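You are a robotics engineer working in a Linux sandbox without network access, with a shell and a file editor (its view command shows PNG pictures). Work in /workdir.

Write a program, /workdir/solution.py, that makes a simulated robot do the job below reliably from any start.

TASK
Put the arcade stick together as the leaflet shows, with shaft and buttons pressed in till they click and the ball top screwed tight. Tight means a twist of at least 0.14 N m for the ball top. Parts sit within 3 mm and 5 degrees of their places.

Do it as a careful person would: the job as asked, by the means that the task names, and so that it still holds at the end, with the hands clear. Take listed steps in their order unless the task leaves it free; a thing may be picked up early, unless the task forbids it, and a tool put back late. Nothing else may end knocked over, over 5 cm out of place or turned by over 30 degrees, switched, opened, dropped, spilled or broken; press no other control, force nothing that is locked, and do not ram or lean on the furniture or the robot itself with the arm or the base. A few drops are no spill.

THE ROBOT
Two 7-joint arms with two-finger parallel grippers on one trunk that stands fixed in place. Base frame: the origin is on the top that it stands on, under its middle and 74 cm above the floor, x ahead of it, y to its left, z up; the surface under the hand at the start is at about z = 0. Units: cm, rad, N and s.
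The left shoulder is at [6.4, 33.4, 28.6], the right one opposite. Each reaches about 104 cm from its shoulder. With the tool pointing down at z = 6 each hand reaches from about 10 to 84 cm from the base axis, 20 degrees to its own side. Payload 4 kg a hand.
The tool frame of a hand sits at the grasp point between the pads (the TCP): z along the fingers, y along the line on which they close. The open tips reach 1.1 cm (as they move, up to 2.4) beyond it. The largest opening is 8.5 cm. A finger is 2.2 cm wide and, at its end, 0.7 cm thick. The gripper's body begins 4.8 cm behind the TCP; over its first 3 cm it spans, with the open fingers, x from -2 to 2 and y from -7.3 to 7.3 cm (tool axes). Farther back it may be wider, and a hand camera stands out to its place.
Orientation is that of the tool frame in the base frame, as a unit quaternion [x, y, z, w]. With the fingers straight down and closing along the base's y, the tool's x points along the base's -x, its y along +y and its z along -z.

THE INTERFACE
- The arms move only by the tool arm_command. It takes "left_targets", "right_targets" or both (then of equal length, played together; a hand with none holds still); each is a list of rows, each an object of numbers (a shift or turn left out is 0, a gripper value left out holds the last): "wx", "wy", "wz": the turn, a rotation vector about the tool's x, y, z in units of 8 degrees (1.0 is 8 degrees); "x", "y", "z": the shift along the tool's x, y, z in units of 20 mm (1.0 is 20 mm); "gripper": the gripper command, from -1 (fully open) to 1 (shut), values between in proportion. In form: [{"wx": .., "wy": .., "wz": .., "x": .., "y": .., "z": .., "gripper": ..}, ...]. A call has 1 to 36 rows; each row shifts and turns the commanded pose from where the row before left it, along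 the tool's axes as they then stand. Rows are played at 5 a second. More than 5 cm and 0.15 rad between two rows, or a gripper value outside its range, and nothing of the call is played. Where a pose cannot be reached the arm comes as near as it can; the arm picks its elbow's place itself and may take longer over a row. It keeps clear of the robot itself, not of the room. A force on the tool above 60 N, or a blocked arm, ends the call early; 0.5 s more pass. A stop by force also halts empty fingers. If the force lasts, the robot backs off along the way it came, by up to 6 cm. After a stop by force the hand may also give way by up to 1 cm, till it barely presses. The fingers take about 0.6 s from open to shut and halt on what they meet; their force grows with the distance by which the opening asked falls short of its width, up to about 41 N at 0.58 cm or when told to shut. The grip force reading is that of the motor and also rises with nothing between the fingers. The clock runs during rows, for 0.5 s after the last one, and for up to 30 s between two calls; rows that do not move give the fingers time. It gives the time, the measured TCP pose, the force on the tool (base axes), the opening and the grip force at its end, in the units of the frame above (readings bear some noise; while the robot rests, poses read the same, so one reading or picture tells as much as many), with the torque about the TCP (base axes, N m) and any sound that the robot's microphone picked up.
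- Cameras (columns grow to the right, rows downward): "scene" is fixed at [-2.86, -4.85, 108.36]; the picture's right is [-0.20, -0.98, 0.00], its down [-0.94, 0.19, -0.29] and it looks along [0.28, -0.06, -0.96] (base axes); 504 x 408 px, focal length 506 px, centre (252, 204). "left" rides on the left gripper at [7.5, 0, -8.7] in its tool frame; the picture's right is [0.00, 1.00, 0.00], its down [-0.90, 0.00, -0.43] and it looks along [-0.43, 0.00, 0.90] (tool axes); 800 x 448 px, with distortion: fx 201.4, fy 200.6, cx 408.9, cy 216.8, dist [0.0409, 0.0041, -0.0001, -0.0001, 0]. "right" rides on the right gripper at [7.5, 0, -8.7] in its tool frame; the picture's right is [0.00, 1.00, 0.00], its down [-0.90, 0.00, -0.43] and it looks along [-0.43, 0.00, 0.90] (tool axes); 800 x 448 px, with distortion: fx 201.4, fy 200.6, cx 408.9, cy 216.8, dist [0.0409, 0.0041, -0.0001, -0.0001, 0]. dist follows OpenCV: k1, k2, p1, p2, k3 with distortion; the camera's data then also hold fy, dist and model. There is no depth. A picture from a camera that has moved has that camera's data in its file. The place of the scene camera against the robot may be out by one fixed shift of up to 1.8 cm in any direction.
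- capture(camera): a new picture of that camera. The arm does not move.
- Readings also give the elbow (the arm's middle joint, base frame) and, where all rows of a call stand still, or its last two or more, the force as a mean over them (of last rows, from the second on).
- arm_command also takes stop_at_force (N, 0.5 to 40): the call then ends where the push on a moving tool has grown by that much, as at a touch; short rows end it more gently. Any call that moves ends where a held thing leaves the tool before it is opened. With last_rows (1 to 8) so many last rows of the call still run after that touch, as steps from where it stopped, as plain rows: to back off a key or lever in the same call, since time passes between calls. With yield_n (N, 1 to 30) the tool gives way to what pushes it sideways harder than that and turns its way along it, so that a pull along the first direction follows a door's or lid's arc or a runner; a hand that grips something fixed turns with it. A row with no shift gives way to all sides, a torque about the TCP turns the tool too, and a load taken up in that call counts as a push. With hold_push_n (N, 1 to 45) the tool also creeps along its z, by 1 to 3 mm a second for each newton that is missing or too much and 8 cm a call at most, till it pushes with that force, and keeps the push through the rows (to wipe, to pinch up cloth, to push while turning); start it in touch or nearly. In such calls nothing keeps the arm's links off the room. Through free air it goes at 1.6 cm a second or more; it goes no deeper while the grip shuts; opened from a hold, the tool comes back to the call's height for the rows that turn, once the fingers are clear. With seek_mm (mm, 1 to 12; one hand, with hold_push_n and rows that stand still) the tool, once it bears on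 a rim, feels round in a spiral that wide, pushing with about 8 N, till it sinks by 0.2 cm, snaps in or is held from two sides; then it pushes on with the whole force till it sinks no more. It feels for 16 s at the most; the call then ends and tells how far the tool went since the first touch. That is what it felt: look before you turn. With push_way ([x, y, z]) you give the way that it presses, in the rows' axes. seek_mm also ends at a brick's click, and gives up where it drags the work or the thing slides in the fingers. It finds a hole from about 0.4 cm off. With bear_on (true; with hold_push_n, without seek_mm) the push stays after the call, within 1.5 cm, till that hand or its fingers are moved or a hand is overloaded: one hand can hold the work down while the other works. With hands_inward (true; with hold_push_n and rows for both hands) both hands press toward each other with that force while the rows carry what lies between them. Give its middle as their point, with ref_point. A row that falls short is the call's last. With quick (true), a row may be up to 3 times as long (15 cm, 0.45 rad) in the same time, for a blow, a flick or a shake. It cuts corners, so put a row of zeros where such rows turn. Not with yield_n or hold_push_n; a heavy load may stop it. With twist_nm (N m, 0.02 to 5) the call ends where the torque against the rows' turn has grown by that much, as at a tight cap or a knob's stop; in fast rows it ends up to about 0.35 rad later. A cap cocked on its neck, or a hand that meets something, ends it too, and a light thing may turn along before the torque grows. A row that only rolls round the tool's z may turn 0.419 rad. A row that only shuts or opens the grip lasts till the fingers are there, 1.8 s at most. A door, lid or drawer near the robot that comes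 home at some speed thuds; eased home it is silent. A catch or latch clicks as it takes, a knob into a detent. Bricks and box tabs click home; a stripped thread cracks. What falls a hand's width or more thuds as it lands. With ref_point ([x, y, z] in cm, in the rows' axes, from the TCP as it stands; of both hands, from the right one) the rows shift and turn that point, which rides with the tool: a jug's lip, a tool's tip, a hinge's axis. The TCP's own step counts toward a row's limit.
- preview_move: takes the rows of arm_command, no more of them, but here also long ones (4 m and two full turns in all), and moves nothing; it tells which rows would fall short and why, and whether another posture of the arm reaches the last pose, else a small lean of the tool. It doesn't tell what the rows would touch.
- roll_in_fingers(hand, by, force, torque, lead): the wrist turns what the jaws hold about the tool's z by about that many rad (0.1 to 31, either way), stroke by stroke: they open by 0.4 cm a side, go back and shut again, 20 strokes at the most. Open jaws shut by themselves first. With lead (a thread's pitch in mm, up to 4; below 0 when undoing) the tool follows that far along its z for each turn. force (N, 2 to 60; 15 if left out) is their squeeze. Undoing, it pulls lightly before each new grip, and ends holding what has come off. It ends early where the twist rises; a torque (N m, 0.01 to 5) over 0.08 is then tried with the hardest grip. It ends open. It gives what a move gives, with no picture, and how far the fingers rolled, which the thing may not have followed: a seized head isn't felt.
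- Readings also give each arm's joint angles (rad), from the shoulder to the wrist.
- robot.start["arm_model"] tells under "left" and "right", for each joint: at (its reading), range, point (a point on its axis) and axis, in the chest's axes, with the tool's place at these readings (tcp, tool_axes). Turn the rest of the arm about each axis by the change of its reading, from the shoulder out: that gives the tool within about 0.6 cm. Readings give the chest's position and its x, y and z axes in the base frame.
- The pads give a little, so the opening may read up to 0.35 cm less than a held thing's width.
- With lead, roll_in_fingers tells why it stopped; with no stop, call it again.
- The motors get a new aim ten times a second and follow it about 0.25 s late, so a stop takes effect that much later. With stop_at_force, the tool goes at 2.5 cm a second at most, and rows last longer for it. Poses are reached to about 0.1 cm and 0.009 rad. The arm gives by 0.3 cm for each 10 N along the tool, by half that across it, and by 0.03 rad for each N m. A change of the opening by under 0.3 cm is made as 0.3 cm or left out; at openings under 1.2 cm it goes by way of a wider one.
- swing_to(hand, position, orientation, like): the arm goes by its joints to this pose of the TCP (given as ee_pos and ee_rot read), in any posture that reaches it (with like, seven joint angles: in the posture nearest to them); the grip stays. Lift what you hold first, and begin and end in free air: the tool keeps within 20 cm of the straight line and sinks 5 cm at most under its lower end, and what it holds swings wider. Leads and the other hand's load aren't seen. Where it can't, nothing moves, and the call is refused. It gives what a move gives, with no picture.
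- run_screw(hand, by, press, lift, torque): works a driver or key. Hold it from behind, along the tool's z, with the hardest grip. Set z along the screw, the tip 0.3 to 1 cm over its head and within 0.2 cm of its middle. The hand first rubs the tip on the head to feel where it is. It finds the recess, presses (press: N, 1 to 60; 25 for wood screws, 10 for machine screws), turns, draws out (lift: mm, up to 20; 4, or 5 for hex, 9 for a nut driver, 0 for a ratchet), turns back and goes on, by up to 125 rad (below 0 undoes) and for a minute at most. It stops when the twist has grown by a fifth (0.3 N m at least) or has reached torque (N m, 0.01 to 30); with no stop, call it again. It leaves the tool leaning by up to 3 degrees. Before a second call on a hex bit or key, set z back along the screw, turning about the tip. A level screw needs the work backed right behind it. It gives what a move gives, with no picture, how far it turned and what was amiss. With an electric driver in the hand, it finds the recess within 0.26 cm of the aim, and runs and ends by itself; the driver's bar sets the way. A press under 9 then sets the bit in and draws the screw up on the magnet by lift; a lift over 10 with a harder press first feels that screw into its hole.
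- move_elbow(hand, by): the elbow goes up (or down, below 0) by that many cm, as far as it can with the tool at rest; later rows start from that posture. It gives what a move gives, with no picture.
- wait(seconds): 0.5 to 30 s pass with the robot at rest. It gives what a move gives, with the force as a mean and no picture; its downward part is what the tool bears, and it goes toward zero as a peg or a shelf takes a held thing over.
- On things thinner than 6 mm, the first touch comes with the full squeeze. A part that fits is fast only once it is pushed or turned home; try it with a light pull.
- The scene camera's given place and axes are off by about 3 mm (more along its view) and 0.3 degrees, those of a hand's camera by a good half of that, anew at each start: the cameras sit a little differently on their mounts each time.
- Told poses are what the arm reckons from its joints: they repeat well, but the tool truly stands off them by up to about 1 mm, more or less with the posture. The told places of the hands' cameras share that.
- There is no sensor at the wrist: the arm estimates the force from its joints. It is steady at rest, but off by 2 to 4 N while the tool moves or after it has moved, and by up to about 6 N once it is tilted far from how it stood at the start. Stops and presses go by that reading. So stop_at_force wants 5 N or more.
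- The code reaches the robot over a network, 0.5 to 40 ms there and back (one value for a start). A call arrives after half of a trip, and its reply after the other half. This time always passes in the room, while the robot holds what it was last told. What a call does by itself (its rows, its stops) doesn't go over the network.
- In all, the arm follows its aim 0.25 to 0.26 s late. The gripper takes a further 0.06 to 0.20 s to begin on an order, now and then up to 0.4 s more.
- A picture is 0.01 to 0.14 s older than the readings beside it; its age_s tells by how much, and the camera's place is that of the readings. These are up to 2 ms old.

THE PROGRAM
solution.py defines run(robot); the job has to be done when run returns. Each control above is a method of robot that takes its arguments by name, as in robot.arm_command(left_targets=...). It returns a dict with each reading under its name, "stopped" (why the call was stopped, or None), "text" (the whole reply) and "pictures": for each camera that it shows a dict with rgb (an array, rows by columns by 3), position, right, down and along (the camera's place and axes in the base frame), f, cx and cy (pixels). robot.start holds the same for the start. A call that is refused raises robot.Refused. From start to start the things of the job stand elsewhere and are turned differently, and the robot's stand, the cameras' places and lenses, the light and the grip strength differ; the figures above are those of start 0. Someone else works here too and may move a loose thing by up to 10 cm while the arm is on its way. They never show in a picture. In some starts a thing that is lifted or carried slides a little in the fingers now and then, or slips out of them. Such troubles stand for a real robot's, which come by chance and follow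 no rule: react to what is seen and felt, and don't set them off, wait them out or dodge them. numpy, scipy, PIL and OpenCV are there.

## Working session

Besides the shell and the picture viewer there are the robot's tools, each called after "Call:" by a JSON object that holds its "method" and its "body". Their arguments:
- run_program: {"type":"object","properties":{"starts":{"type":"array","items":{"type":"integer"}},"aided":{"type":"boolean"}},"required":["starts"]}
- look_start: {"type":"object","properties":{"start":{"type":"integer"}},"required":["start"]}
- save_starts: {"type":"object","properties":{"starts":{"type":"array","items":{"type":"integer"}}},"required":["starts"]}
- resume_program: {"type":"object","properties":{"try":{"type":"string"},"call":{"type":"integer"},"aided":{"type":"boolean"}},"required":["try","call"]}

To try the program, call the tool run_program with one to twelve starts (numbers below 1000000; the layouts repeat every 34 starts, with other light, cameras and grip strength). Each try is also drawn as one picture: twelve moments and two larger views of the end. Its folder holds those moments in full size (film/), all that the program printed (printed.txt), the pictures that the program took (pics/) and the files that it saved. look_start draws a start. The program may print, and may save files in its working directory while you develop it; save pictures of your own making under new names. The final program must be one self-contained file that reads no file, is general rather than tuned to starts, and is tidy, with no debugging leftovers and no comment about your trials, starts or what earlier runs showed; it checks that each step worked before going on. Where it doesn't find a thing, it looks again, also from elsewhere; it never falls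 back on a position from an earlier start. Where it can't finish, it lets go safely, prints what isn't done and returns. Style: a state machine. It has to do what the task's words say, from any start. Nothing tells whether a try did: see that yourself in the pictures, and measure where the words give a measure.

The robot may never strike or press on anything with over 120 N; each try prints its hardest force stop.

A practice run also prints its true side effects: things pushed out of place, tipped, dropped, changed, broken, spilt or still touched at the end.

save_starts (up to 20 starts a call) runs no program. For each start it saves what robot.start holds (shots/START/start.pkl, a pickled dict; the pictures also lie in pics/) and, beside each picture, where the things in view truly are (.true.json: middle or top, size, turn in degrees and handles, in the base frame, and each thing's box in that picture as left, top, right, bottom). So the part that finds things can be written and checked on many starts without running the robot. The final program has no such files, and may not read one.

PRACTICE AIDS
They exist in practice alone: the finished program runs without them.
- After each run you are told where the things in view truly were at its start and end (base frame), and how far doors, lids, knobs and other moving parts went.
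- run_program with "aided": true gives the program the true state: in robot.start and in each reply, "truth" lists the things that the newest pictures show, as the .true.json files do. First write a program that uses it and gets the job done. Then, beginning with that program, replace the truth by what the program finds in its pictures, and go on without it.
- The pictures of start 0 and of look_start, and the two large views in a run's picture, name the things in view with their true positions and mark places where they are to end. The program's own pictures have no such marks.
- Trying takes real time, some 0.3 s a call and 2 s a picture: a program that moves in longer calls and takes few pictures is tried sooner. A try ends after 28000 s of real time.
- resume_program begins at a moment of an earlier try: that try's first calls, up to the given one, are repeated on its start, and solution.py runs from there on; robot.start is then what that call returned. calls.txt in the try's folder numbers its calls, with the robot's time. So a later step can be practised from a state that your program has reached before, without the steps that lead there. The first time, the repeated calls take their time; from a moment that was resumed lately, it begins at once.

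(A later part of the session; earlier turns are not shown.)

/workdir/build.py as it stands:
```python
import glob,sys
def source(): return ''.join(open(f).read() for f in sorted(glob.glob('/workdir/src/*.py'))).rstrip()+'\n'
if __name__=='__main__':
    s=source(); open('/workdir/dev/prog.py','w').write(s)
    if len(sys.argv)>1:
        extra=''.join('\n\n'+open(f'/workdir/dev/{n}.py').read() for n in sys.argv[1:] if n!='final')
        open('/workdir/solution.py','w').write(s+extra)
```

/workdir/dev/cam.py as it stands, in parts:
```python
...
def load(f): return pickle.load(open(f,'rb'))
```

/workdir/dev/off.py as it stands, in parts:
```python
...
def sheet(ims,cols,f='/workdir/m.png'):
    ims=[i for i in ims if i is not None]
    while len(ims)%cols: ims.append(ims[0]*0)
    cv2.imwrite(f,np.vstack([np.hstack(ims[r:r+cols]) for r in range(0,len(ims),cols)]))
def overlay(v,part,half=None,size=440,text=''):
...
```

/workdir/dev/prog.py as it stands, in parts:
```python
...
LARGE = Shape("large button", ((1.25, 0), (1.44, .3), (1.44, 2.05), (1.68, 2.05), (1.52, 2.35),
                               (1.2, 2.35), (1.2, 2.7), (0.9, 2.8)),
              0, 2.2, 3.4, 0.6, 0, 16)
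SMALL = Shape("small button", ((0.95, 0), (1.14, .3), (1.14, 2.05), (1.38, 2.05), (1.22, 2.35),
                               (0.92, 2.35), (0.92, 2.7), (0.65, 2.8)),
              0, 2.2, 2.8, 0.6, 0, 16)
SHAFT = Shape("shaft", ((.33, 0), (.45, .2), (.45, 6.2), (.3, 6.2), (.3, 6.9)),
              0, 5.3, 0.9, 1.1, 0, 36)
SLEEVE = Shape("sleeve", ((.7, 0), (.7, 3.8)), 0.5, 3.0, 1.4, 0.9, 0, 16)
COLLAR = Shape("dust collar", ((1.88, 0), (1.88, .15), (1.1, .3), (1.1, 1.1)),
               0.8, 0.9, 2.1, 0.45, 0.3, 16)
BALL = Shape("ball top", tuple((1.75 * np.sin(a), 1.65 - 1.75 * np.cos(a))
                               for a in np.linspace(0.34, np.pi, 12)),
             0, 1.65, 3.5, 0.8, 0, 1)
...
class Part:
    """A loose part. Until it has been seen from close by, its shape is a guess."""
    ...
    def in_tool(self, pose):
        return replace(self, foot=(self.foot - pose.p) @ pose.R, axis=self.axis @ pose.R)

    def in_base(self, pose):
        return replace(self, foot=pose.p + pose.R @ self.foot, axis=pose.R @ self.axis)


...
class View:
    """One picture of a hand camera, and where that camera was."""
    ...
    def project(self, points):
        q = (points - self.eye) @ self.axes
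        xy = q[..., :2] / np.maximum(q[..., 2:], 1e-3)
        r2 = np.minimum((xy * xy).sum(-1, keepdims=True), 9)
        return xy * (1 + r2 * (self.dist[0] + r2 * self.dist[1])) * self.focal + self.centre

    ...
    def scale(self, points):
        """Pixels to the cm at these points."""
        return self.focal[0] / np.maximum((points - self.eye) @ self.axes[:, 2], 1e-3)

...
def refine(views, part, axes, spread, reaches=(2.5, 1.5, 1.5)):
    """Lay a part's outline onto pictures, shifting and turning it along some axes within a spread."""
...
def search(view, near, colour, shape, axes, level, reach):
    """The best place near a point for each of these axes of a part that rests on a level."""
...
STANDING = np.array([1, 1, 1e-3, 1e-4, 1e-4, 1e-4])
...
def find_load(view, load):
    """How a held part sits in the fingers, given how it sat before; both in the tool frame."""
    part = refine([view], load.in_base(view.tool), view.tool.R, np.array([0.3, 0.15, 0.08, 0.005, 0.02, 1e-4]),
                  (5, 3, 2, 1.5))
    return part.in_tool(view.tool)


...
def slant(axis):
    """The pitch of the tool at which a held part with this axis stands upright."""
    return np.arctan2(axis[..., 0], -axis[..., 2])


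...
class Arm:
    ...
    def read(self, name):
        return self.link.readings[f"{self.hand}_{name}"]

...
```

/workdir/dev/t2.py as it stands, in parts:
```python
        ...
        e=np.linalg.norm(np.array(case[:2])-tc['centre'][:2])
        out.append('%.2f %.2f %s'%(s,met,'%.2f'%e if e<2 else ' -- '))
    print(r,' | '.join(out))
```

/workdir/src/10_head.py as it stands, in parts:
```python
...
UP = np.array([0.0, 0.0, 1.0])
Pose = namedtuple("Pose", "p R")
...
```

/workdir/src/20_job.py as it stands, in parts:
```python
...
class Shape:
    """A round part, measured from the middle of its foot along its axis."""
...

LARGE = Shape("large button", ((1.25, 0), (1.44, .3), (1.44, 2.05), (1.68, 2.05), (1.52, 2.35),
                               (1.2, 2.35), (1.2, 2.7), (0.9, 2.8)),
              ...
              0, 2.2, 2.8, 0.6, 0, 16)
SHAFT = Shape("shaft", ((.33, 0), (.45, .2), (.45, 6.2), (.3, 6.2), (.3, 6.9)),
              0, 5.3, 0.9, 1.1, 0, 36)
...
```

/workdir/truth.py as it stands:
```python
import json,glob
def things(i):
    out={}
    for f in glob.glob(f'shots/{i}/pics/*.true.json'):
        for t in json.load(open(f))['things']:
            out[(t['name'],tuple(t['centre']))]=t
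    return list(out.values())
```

```bash
cd /workdir && cat >> dev/off.py <<'EOF'
SH={s.name:s for s in (LARGE,SMALL,SHAFT,SLEEVE,COLLAR,BALL)}
def unpk(t): return None if t is None else Part(SH[t[0]],*t[1:])
_metas={}
def metas(run):
    if run not in _metas: _metas[run]=pickle.load(open(f'/workdir/runs/{run}/meta.pkl','rb'))
    return _metas[run][0]
def mview(run,m):
    f=glob.glob(f'/workdir/runs/{run}/pics/{m["n"]:03d}_{m["hand"]}.png')[0]
    rgb=cv2.imread(f)[:,:,::-1].copy()
    v=View(dict(m['cam'],rgb=rgb),Pose(*m['tool']),m['gap'],m['mount']); v.rgb=rgb; v.truth=m['truth']; v.m=m; return v
def crop(v,point,half_cm=2.6,size=440,text='',gamma=1):
    uv=v.project(np.asarray(point,float)); half=half_cm*v.scale(np.asarray(point,float)); sc=size/2/half
    M=np.array([[sc,0,size/2-sc*uv[0]],[0,sc,size/2-sc*uv[1]]])
    im=cv2.warpAffine(np.ascontiguousarray(v.rgb[:,:,::-1]),M,(size,size),flags=cv2.INTER_CUBIC)
    if gamma!=1: im=np.uint8(255*(im/255.)**gamma)
    cv2.putText(im,text,(2,12),0,.42,(255,0,255)); return im
EOF
cat > dev/t8.py <<'EOF'
from off import *
ims=[]
for run in ('017_start0','017_start1'):
    ms=metas(run); print(run,len(ms),Counter(m['state'] for m in ms))
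    for m in ms:
        if m['state']=='ALIGN' and m['fitted'] in (0,3,4):
            v=mview(run,m); p=unpk(m['load']).in_base(v.tool); ims.append(crop(v,p.middle,text=f"{run} {m['n']}"))
        if m['state']=='AIM' and m['fitted'] in (0,3,4):
            v=mview(run,m); p=unpk(m['part']); ims.append(crop(v,p.middle,text=f"{run} {m['n']}"))
print(len(ims)); sheet(ims[:12],4)
print(ms[20]['truth'][:3])
EOF
cd dev && python t8.py; ls ../runs/017_start0/pics | head
```

```text
017_start0 59 Counter({'INSPECT': 16, 'AIM': 15, 'ALIGN': 14, 'SURVEY': 8, 'CHOOSE': 6})
000_left.json
000_left.png
000_right.json
000_right.png
000_scene.json
000_scene.png
008_left.json
008_left.png
009_right.json
009_right.pngTraceback (most recent call last):
  File "/workdir/dev/t8.py", line 9, in <module>
    v=mview(run,m); p=unpk(m['part']); ims.append(crop(v,p.middle,text=f"{run} {m['n']}"))
  File "/workdir/dev/off.py", line 40, in mview
    f=glob.glob(f'/workdir/runs/{run}/pics/{m["n"]:03d}_{m["hand"]}.png')[0]
      ~~~~~~~~~~~~~~~~~~~~~~~~~~~~~~~~~~~~~~~~~~~~~~~~~~~~~~~~~~~~~~~~~~~^^^
IndexError: list index out of range
```

```bash
cd /workdir && ls runs/017_start0/pics | grep png | tr '\n' ' '; cd dev; python -c "
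from off import *
print([ (m['n'],m['state'][:2]) for m in metas('017_start0')])"; head -30 ../runs/017_start0/calls.txt | cut -c1-150; ls -la ../runs/017_start0; du -sh ../runs; df -h /workdir
```

```text
000_left.png 000_right.png 000_scene.png 008_left.png 009_right.png 011_left.png 012_right.png 015_left.png 016_right.png 018_left.png 019_right.png 025_left.png 027_left.png 030_left.png 032_left.png 034_left.png 041_left.png 053_left.png 055_left.png 061_left.png 075_left.png 077_left.png 083_left.png 098_right.png 100_right.png 103_right.png 105_right.png 107_right.png 113_right.png 126_right.png 128_right.png 134_right.png 145_right.png 148_right.png 153_right.png 165_right.png 167_right.png 172_right.png 185_right.png 187_right.png 192_right.png 204_right.png 207_right.png 209_right.png 214_right.png 226_right.png 228_right.png 238_right.png 240_right.png 246_right.png 258_left.png 260_left.png 266_left.png 274_left.png 276_left.png 281_left.png 289_right.png 291_right.png 297_right.png 304_right.png 306_right.png 312_right.png [(6, 'SU'), (7, 'SU'), (9, 'SU'), (10, 'SU'), (12, 'SU'), (13, 'SU'), (15, 'SU'), (16, 'SU'), (20, 'CH'), (22, 'CH'), (24, 'CH'), (26, 'IN'), (28, 'AI'), (33, 'AL'), (43, 'IN'), (45, 'AI'), (50, 'AL'), (61, 'IN'), (63, 'AI'), (68, 'AL'), (80, 'CH'), (82, 'CH'), (84, 'CH'), (86, 'IN'), (88, 'AI'), (93, 'AL'), (104, 'IN'), (106, 'AI'), (111, 'AL'), (121, 'IN'), (123, 'AI'), (128, 'AL'), (138, 'IN'), (140, 'AI'), (145, 'AL'), (156, 'IN'), (158, 'AI'), (163, 'AL'), (174, 'IN'), (176, 'IN'), (178, 'AI'), (183, 'AL'), (194, 'IN'), (196, 'AI'), (205, 'IN'), (207, 'AI'), (212, 'AL'), (223, 'IN'), (225, 'AI'), (231, 'AL'), (238, 'IN'), (240, 'AI'), (245, 'AL'), (252, 'IN'), (254, 'AI'), (259, 'AL'), (266, 'IN'), (268, 'AI'), (273, 'AL')]
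1 1.2 s arm_command
2 4.4 s swing_to
3 5.7 s arm_command
4 18.7 s swing_to
5 19.4 s arm_command
6 19.5 s capture
7 19.5 s capture
8 22.0 s arm_command
9 22.1 s capture
10 22.1 s capture
11 24.4 s arm_command
12 24.4 s capture
13 24.5 s capture
14 27.0 s arm_command
15 27.0 s capture
16 27.1 s capture
17 30.2 s arm_command
18 33.0 s swing_to
19 39.4 s arm_command
20 39.4 s capture
21 41.9 s arm_command
22 42.0 s capture
23 44.7 s arm_command
24 44.7 s capture
25 47.6 s arm_command
26 47.6 s capture
27 49.5 s arm_command
28 49.6 s capture
29 50.5 s arm_command
30 52.4 s arm_command
total 1844
drwxr-xr-x  4 agent agent    4096 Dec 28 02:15 .
drwxr-xr-x 30 agent agent    4096 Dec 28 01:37 ..
-rw-r--r--  1 agent agent    6362 Jan  1  1970 calls.txt
drwxr-xr-x  2 agent agent    4096 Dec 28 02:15 film
-rw-r--r--  1 agent agent 1356061 Jan  1  1970 film.png
-rw-r--r--  1 agent agent   44810 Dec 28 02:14 log.txt
-rw-r--r--  1 agent agent  362526 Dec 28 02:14 meta.pkl
drwxr-xr-x  2 agent agent    4096 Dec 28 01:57 pics
-rw-r--r--  1 agent agent      82 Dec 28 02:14 printed.txt
-rw-r--r--  1 agent agent   83900 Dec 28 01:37 solution.py
640M	../runs
Filesystem      Size  Used Avail Use% Mounted on
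/dev/vda        252G  2.2G   79G   3% /
```

```bash
cd /workdir && python - <<'EOF'
s=open('dev/off.py').read()
s=s.replace("""    f=glob.glob(f'/workdir/runs/{run}/pics/{m["n"]:03d}_{m["hand"]}.png')[0]
""","""    fs=sorted((f for f in glob.glob(f'/workdir/runs/{run}/pics/*.png') if '/000_' not in f),key=lambda f:int(f.split('/')[-1].split('_')[0])); ms=metas(run); assert len(fs)==len(ms),(len(fs),len(ms))
    f=fs[[x['n'] for x in ms].index(m['n'])]; assert m['hand'] in f
""")
open('dev/off.py','w').write(s)
EOF
cd dev && python t8.py
```

```text
017_start0 59 Counter({'INSPECT': 16, 'AIM': 15, 'ALIGN': 14, 'SURVEY': 8, 'CHOOSE': 6})
017_start1 72 Counter({'INSPECT': 18, 'AIM': 18, 'SURVEY': 16, 'ALIGN': 14, 'CHOOSE': 6})
14
[{'name': 'shaft sleeve', 'centre': [46.4, 13.1, 1.9], 'size': [1.4, 1.3, 3.8], 'yaw': 41.0, 'tilt': 0, 'foot_top_z': [0.0, 3.8]}, {'name': 'dust collar', 'centre': [50.1, 21.8, 0.6], 'size': [3.8, 3.6, 1.1], 'yaw': 151.0, 'tilt': 0, 'foot_top_z': [0.0, 1.1]}, {'name': 'large arcade button', 'centre': [35.9, -45.4, 1.4], 'size': [3.4, 3.4, 2.8], 'yaw': -162.0, 'tilt': 0, 'foot_top_z': [0.0, 2.8]}]
```

View /workdir/m.png

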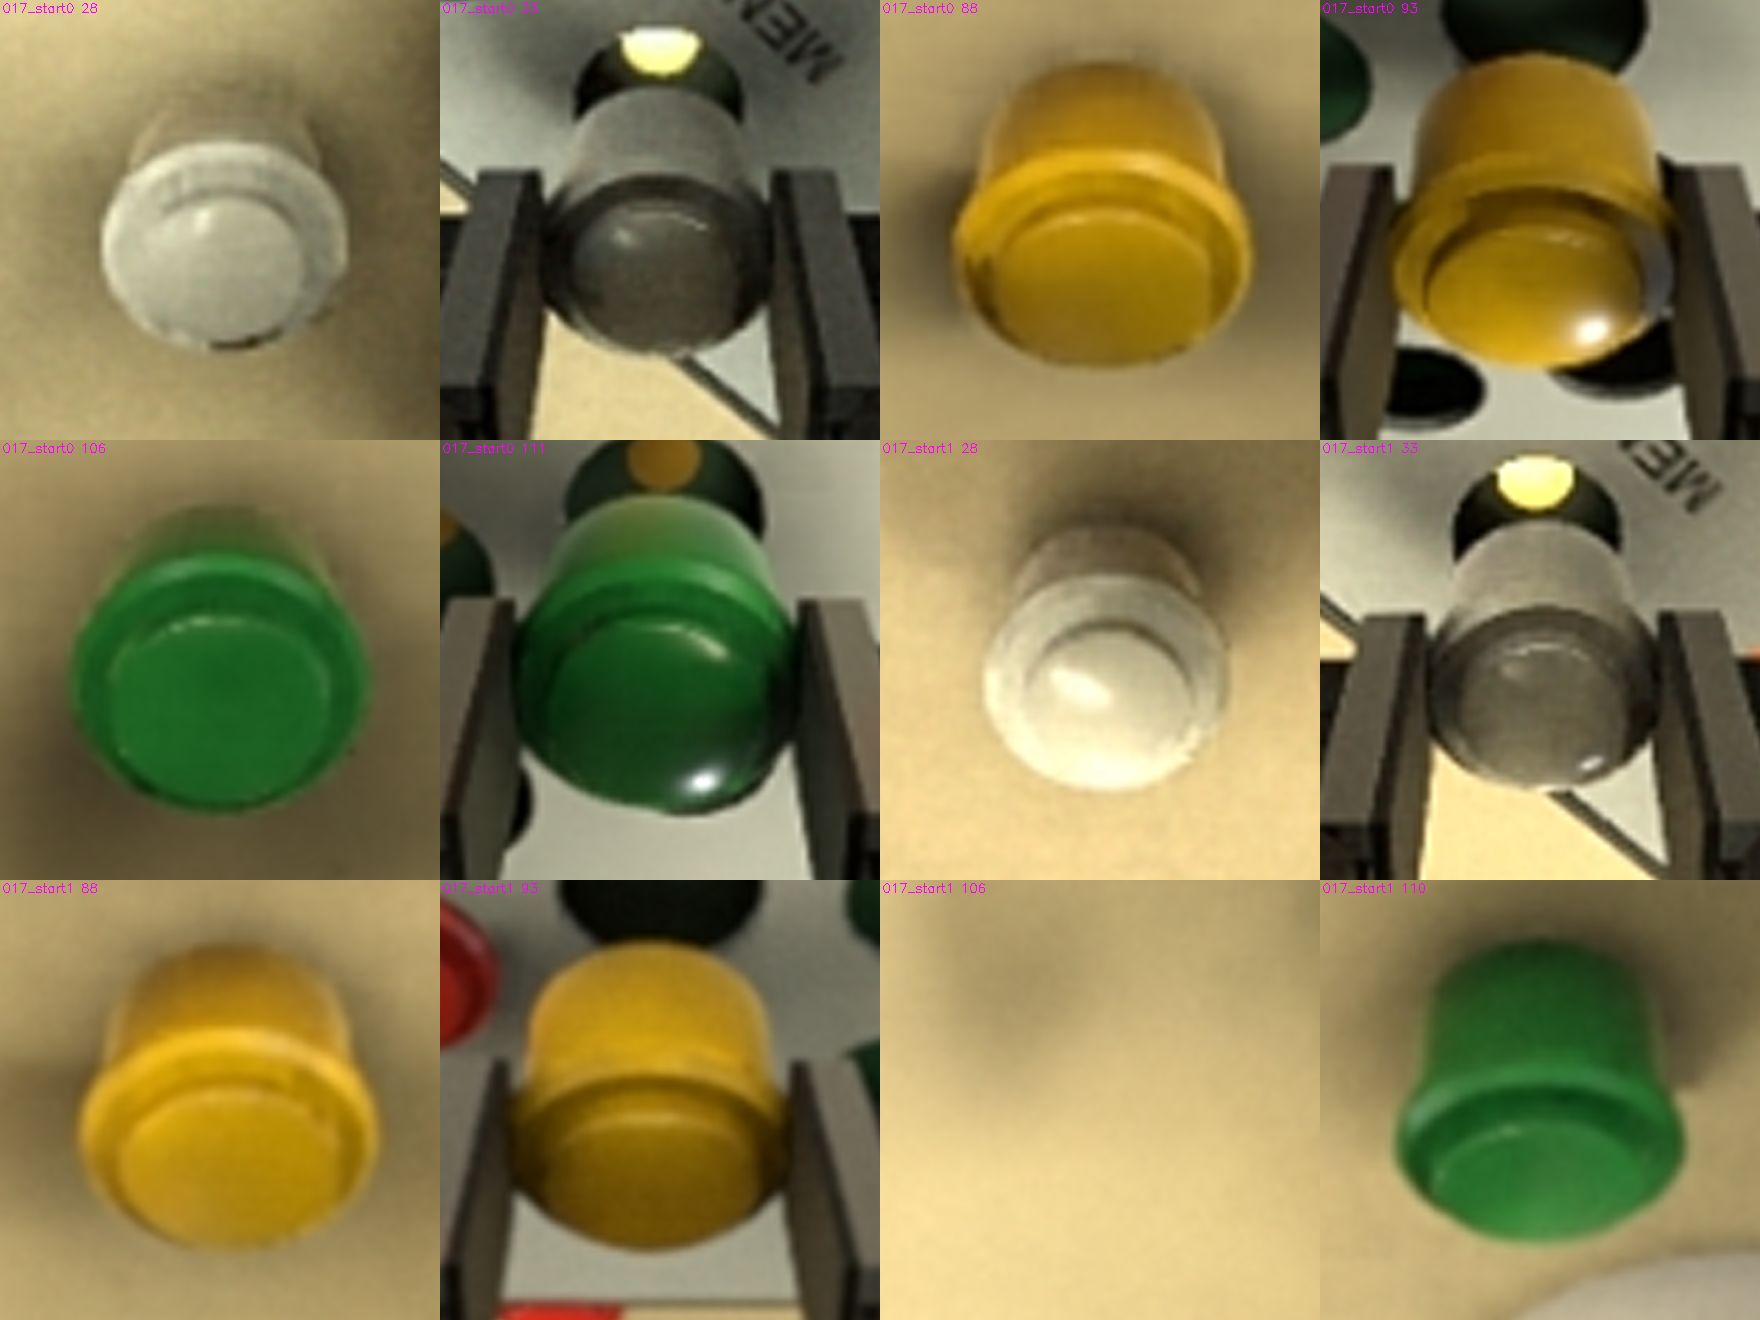

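```bash
cd /workdir/dev && cat > t8.py <<'EOF'
from off import *
ims=[]
for run in ('017_start0','017_start1'):
    ms=metas(run)
    for i,m in enumerate(ms):
        if m['state']=='ALIGN' and m['fitted'] in (0,3,4):
            v=mview(run,m); p=unpk(m['load']).in_base(v.tool); ims.append(overlay(v,p,text=f"{run} {m['n']}"))
        if m['state']=='AIM' and m['fitted'] in (0,3,4) and m['n']!=106+(run[-1]=='0'):
            v=mview(run,m); p=unpk(m['part']); p=refine([v],p,np.eye(3),STANDING); ims.append(overlay(v,p,text=f"{run} {m['n']} {p.score:.2f}"))
print(len(ims)); sheet(ims[:12],4)
EOF
python t8.py
```

```text
13
```

View /workdir/m.png

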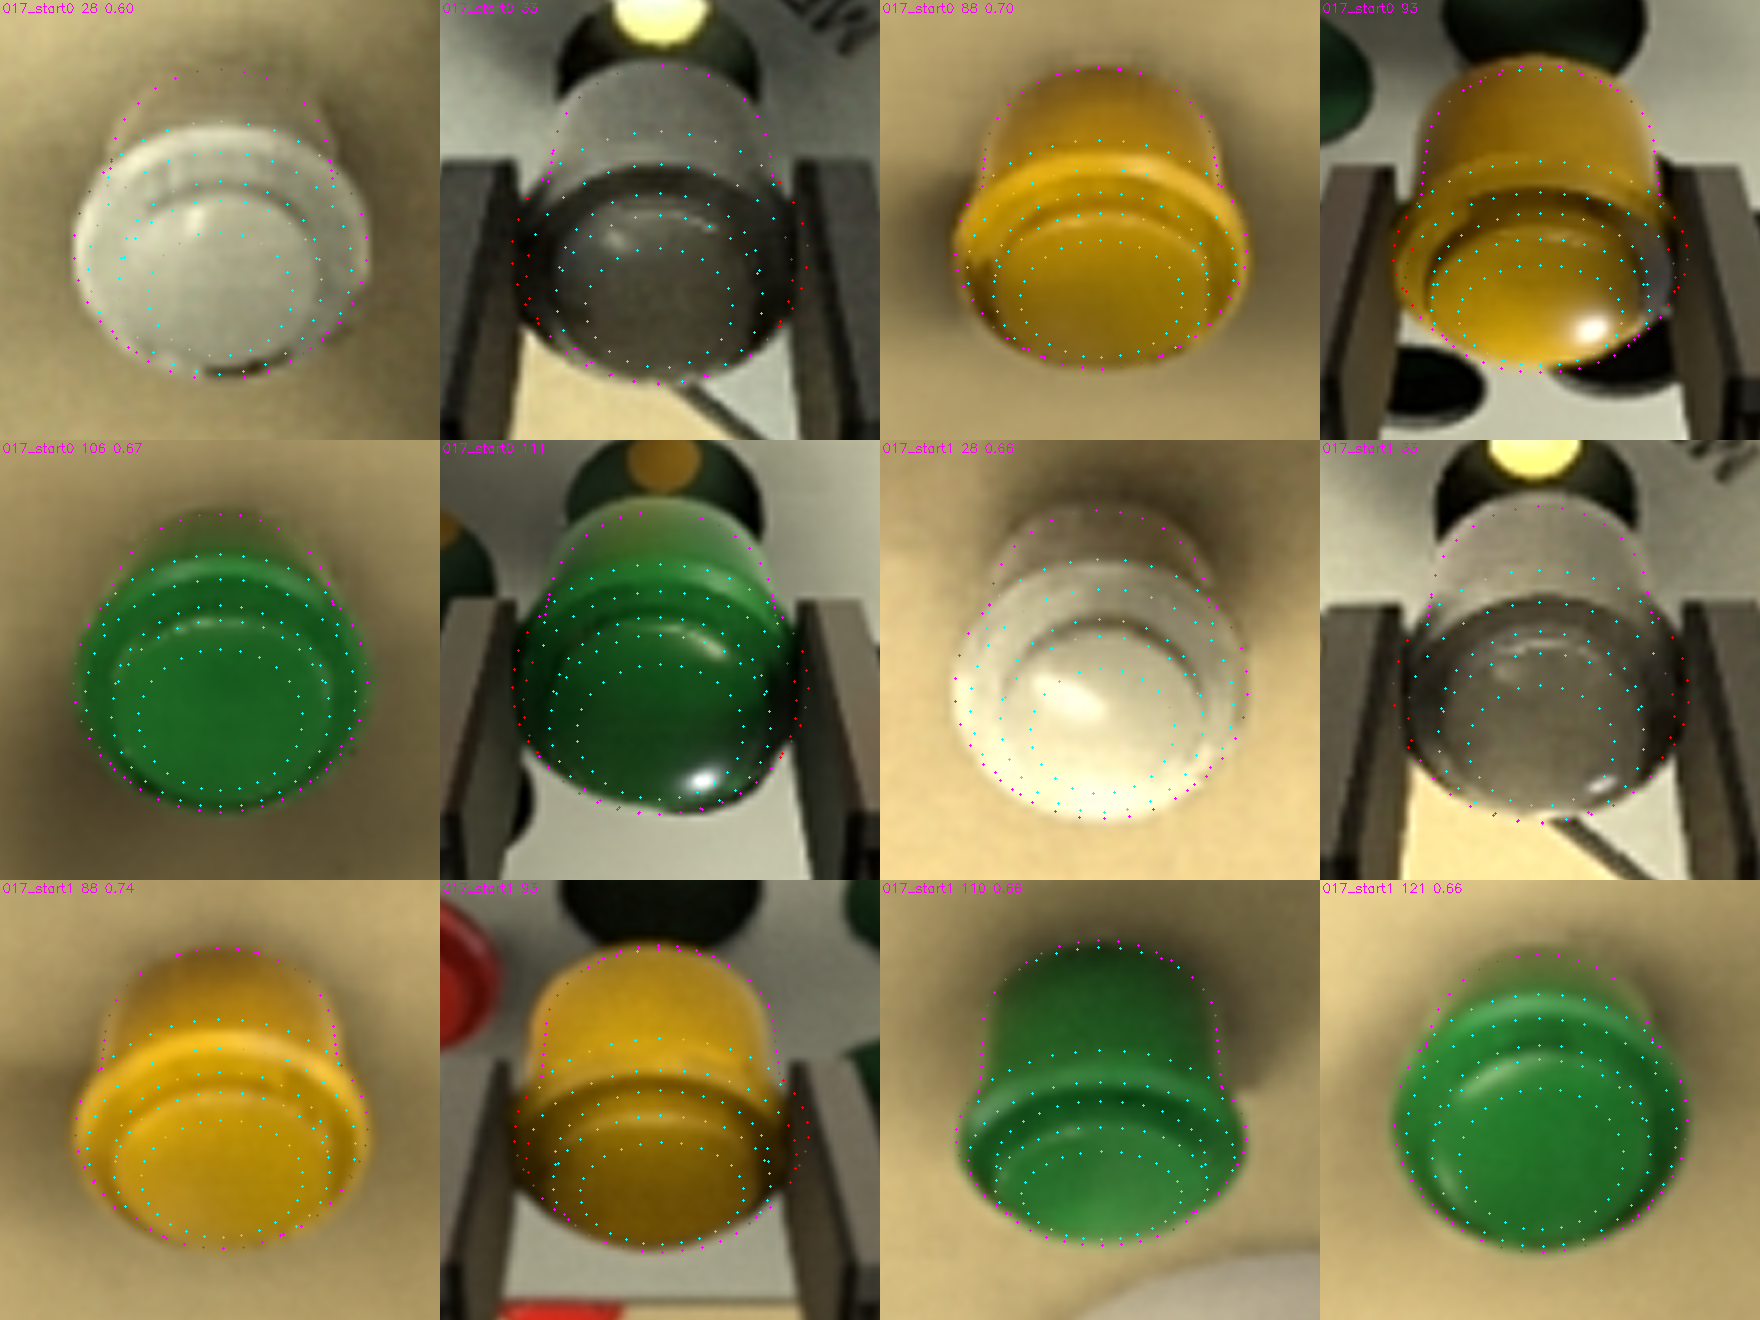

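```bash
cd /workdir/dev && cat > t9.py <<'EOF'
from off import *
from dataclasses import replace
import functools
data=[]
for run in ('017_start0','017_start1'):
    ms=metas(run)
    for i,m in enumerate(ms):
        if m['state']=='ALIGN' and m['fitted']<10:
            v=mview(run,m); p=unpk(m['load']); data.append(('L',v,p,run,m['n']))
        if m['state']=='AIM' and m['fitted']<10:
            v=mview(run,m); p=unpk(m['part']); 
            if p.shape not in (LARGE,SMALL): continue
            q=refine([v],p,np.eye(3),STANDING)
            if q.score>0.5: data.append(('T',v,q,run,m['n']))
print(len(data))
def shapes(x):
    rf,zc,rb,r1,z1,r2,z2,rc,z3,rd,dsc=x
    out={}
    for S,d,dc in ((LARGE,0,0),(SMALL,.3,dsc)):
        out[S]=replace(S,profile=((rf-d,0),(rb-d,zc),(rb-d,z1),(r1-d,z1),(r2-d,z2),(rc-dc,z2),(rc-dc,z3),(rd-dc,2.8)))
    return out
def ev(x,show=False):
    S=shapes(x); sc=[]
    for k,v,p,run,n in data:
        q=replace(p,shape=S[p.shape])
        if k=='T': r=refine([v],q,np.eye(3),STANDING,(2,1.5))
        else:
            r=refine([v],q.in_base(v.tool),v.tool.R,np.array([0.3,0.15,0.08,0.005,0.02,1e-4]),(3,2,1.5)).in_tool(v.tool)
            if show: print(run,n,p.shape.name,(r.foot-p.foot),np.degrees(slant(r.axis)-slant(p.axis)).round(1),'%.2f'%r.score)
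        sc.append(r.score)
    return np.mean(sc)
x=np.array([1.25,.3,1.44,1.68,2.05,1.52,2.35,1.2,2.7,.9,.28])
if __name__=='__main__':
    t=time.time(); best=ev(x,True); print(best,time.time()-t)
    for step in (.04,.04,.02,.02):
        for i in range(len(x)):
            for sg in (1,-1):
                moved=False
                while True:
                    y=x.copy(); y[i]+=sg*step*(2 if i in(1,9) else 1); s=ev(y)
                    if s>best+2e-4: best,x,moved=s,y,True
                    else: break
                if moved: break
        print(step,best,x.round(2).tolist(),flush=True)
    ev(x,True)
EOF
timeout 550 python t9.py
```

```text
44
017_start0 33 small button [ 0.07 -0.01 -0.03] -0.6 0.63
017_start0 50 small button [ 0.1   0.01 -0.07] -0.5 0.70
017_start0 68 large button [ 0.07  0.   -0.12] -0.6 0.76
017_start0 93 large button [ 0.18 -0.07 -0.08] -0.3 0.67
017_start0 111 large button [ 0.05  0.04 -0.01] 0.1 0.49
017_start0 128 large button [ 0.18 -0.08 -0.03] -0.2 0.71
017_start0 145 large button [ 0.16 -0.05 -0.1 ] -0.4 0.66
017_start0 163 large button [ 0.13 -0.03 -0.09] -0.3 0.56
017_start0 183 large button [ 0.2  -0.04 -0.1 ] -0.4 0.69
017_start0 212 large button [ 0.12 -0.07 -0.13] -0.3 0.59
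017_start1 33 small button [ 0.15  0.02 -0.05] -0.9 0.62
017_start1 57 small button [ 0.14  0.01 -0.02] -0.3 0.70
017_start1 75 large button [ 0.05  0.04 -0.09] -0.3 0.66
017_start1 93 large button [ 0.08 -0.13 -0.06] -0.6 0.74
017_start1 126 large button [ 0.09 -0.04  0.02] -0.2 0.49
017_start1 143 large button [ 0.19 -0.09 -0.05] -0.7 0.60
017_start1 160 large button [ 0.26 -0.08 -0.06] -0.9 0.64
017_start1 177 large button [ 0.15 -0.1  -0.1 ] -0.8 0.68
017_start1 220 large button [ 0.2   0.04 -0.08] -0.4 0.70
017_start1 239 large button [ 0.04  0.01 -0.09] -0.5 0.59
0.6583984721940646 0.3000221252441406
0.04 0.7343187648621184 [1.37, 0.14, 1.48, 1.72, 2.05, 1.52, 2.35, 1.12, 2.7, 0.98, 0.24]
0.04 0.7389432022361291 [1.41, 0.14, 1.48, 1.72, 2.05, 1.52, 2.31, 1.12, 2.7, 0.98, 0.24]
0.02 0.7520712586286628 [1.43, 0.14, 1.48, 1.7, 2.03, 1.54, 2.29, 1.12, 2.7, 0.98, 0.24]
0.02 0.7547501816344059 [1.41, 0.14, 1.48, 1.7, 2.03, 1.54, 2.31, 1.12, 2.7, 0.98, 0.24]
017_start0 33 small button [-0.05 -0.04  0.01] 0.0 0.70
017_start0 50 small button [-0.    0.   -0.02] -0.2 0.83
017_start0 68 large button [-0.06 -0.   -0.04] -0.0 0.79
017_start0 93 large button [ 0.01 -0.06  0.01] 0.2 0.67
017_start0 111 large button [ 0.12 -0.04 -0.04] -0.2 0.68
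017_start0 128 large button [ 0.01 -0.07  0.05] 0.4 0.79
017_start0 145 large button [ 0.05 -0.03 -0.04] -0.3 0.80
017_start0 163 large button [ 0.06 -0.01 -0.06] -0.3 0.70
017_start0 183 large button [ 0.11 -0.03 -0.04] -0.4 0.80
017_start0 212 large button [ 0.05 -0.08 -0.09] -0.5 0.83
017_start1 33 small button [ 0.06  0.01 -0.02] -0.3 0.73
017_start1 57 small button [ 0.11  0.02 -0.01] -0.6 0.78
017_start1 75 large button [-0.05  0.05 -0.02] 0.3 0.75
017_start1 93 large button [-0.11 -0.13  0.05] 0.3 0.83
017_start1 126 large button [ 0.1  -0.12  0.01] -0.4 0.75
017_start1 143 large button [ 0.12 -0.1  -0.01] -0.4 0.78
017_start1 160 large button [ 0.1  -0.09  0.02] -0.4 0.76
017_start1 177 large button [ 0.07 -0.12 -0.04] -0.6 0.84
017_start1 220 large button [ 0.11  0.04 -0.02] 0.0 0.79
017_start1 239 large button [-0.02  0.01 -0.04] -0.2 0.75
```

```bash
cd /workdir && python - <<'EOF'
s=open('src/20_job.py').read()
a=s.index('LARGE = Shape'); b=s.index('SHAFT = Shape')
s=s[:a]+'''LARGE = Shape("large button", ((1.41, 0), (1.48, .14), (1.48, 2.02), (1.7, 2.02), (1.54, 2.31),
                               (1.12, 2.31), (1.12, 2.7), (0.98, 2.8)),
              0, 2.2, 3.4, 0.6, 0, 16)
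SMALL = Shape("small button", ((1.11, 0), (1.18, .14), (1.18, 2.02), (1.4, 2.02), (1.24, 2.31),
                               (0.88, 2.31), (0.88, 2.7), (0.74, 2.8)),
              0, 2.2, 2.8, 0.6, 0, 16)
'''+s[b:]
open('src/20_job.py','w').write(s)
EOF
cd dev && cat > t10.py <<'EOF'
from off import *
ims=[]
for run in ('017_start0','017_start1'):
    ms=metas(run)
    for i,m in enumerate(ms):
        if m['state'] in('AIM','INSPECT','ALIGN') and m['part'][1] in ('red',) :
            v=mview(run,m); p=unpk(m['part']) if m['state']!='ALIGN' else unpk(m['load']).in_base(v.tool)
            t=min(v.truth,key=lambda t:np.linalg.norm(np.subtract(t['centre'],p.middle)))
            out=[]
            for S in (LARGE,BALL):
                lv=t['foot_top_z'][0]
                f=search(v,np.array(t['centre']),'red',S,[UP],lv,1.0)[0]; r=refine([v],f,np.eye(3),STANDING); out+=['%.2f %.2f'%(f.score,r.score)]
            print(run,m['n'],m['state'],t['name'],out)
            ims.append(crop(v,t['centre'],text=f"{run} {m['n']} {out}",size=300))
print(len(ims)); sheet(ims,6)
EOF
python t10.py
```

```text
017_start0 61 INSPECT large arcade button ['0.54 0.53', '0.54 0.52']
017_start0 63 AIM large arcade button ['0.60 0.72', '0.53 0.56']
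017_start0 68 ALIGN large arcade button ['0.50 0.78', '0.45 0.55']
017_start0 174 INSPECT ball top ['0.58 0.63', '0.66 0.70']
017_start0 176 INSPECT large arcade button ['0.64 0.68', '0.75 0.62']
017_start0 178 AIM large arcade button ['0.64 0.76', '0.58 0.69']
017_start0 183 ALIGN large arcade button ['0.55 0.78', '0.55 0.64']
017_start0 266 INSPECT ball top ['0.57 0.65', '0.70 0.72']
017_start0 268 AIM ball top ['0.49 0.58', '0.73 0.77']
017_start0 273 ALIGN ball top ['0.42 0.51', '0.58 0.81']
017_start1 68 INSPECT large arcade button ['0.61 0.69', '0.69 0.58']
017_start1 70 AIM large arcade button ['0.59 0.74', '0.58 0.61']
017_start1 75 ALIGN large arcade button ['0.46 0.74', '0.46 0.66']
017_start1 189 INSPECT large arcade button ['0.57 0.54', '0.55 0.51']
017_start1 191 AIM large arcade button ['0.62 0.71', '0.53 0.58']
017_start1 193 INSPECT ball top ['0.63 0.70', '0.70 0.64']
017_start1 195 AIM ball top ['0.52 0.60', '0.70 0.71']
017_start1 213 INSPECT large arcade button ['0.61 0.63', '0.59 0.50']
017_start1 215 AIM large arcade button ['0.64 0.67', '0.53 0.55']
017_start1 220 ALIGN large arcade button ['0.48 0.79', '0.44 0.61']
017_start1 291 INSPECT ball top ['0.62 0.65', '0.69 0.60']
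017_start1 293 AIM ball top ['0.47 0.42', '0.72 0.69']
017_start1 298 ALIGN ball top ['0.37 0.50', '0.53 0.86']
23
```

View /workdir/m.png

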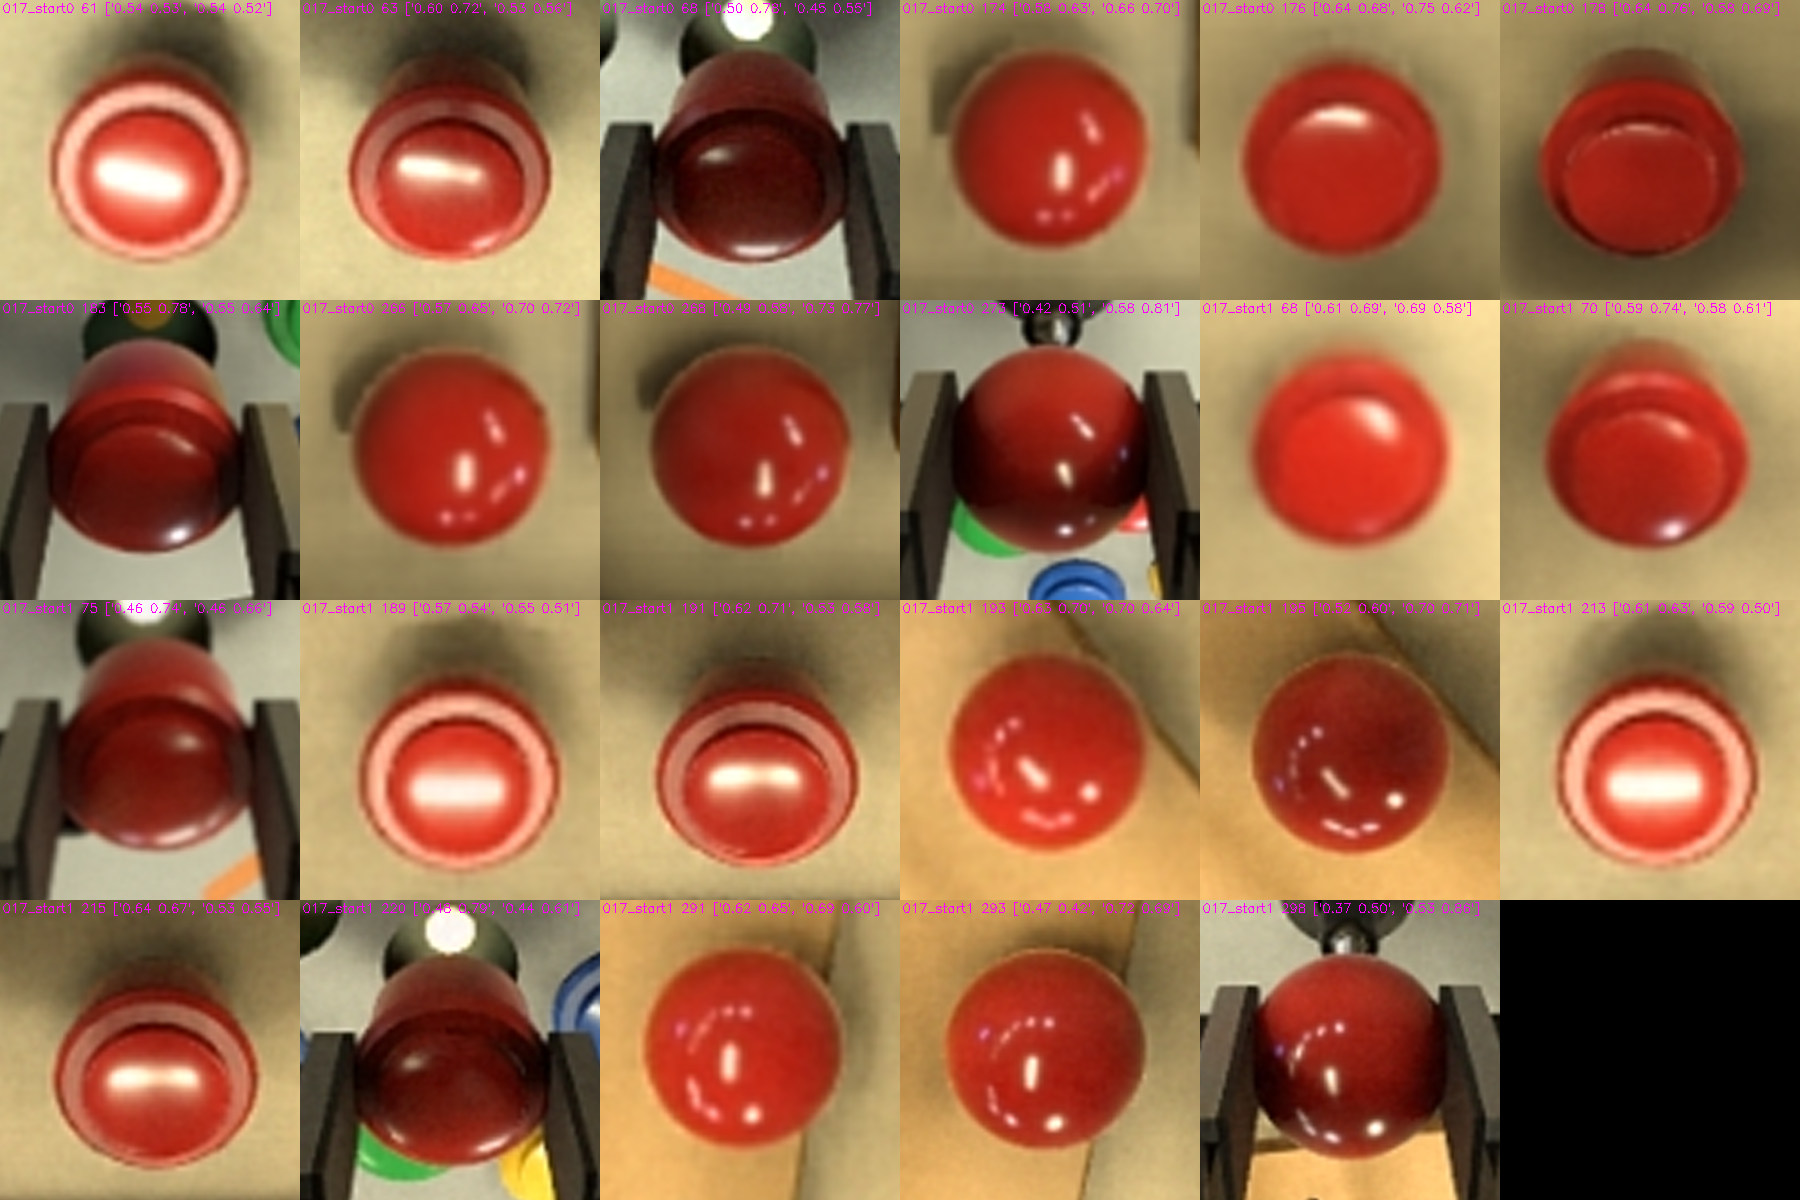

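```bash
cd /workdir/dev && cat > t11.py <<'EOF'
from off import *
ims=[]
for run in ('017_start0','017_start1'):
    ms=metas(run)
    for i,m in enumerate(ms):
        if m['state'] in('AIM','ALIGN') and m['fitted']>=10:
            v=mview(run,m); p=unpk(m['part']) if m['state']!='ALIGN' else unpk(m['load']).in_base(v.tool)
            r=refine([v],p,np.eye(3),STANDING) if m['state']=='AIM' else find_load(v,unpk(m['load'])).in_base(v.tool)
            ims.append(overlay(v,r,text=f"{run} {m['n']} {r.score:.2f}"))
print(len(ims)); sheet(ims,4)
EOF
python t11.py
```

```text
16
```

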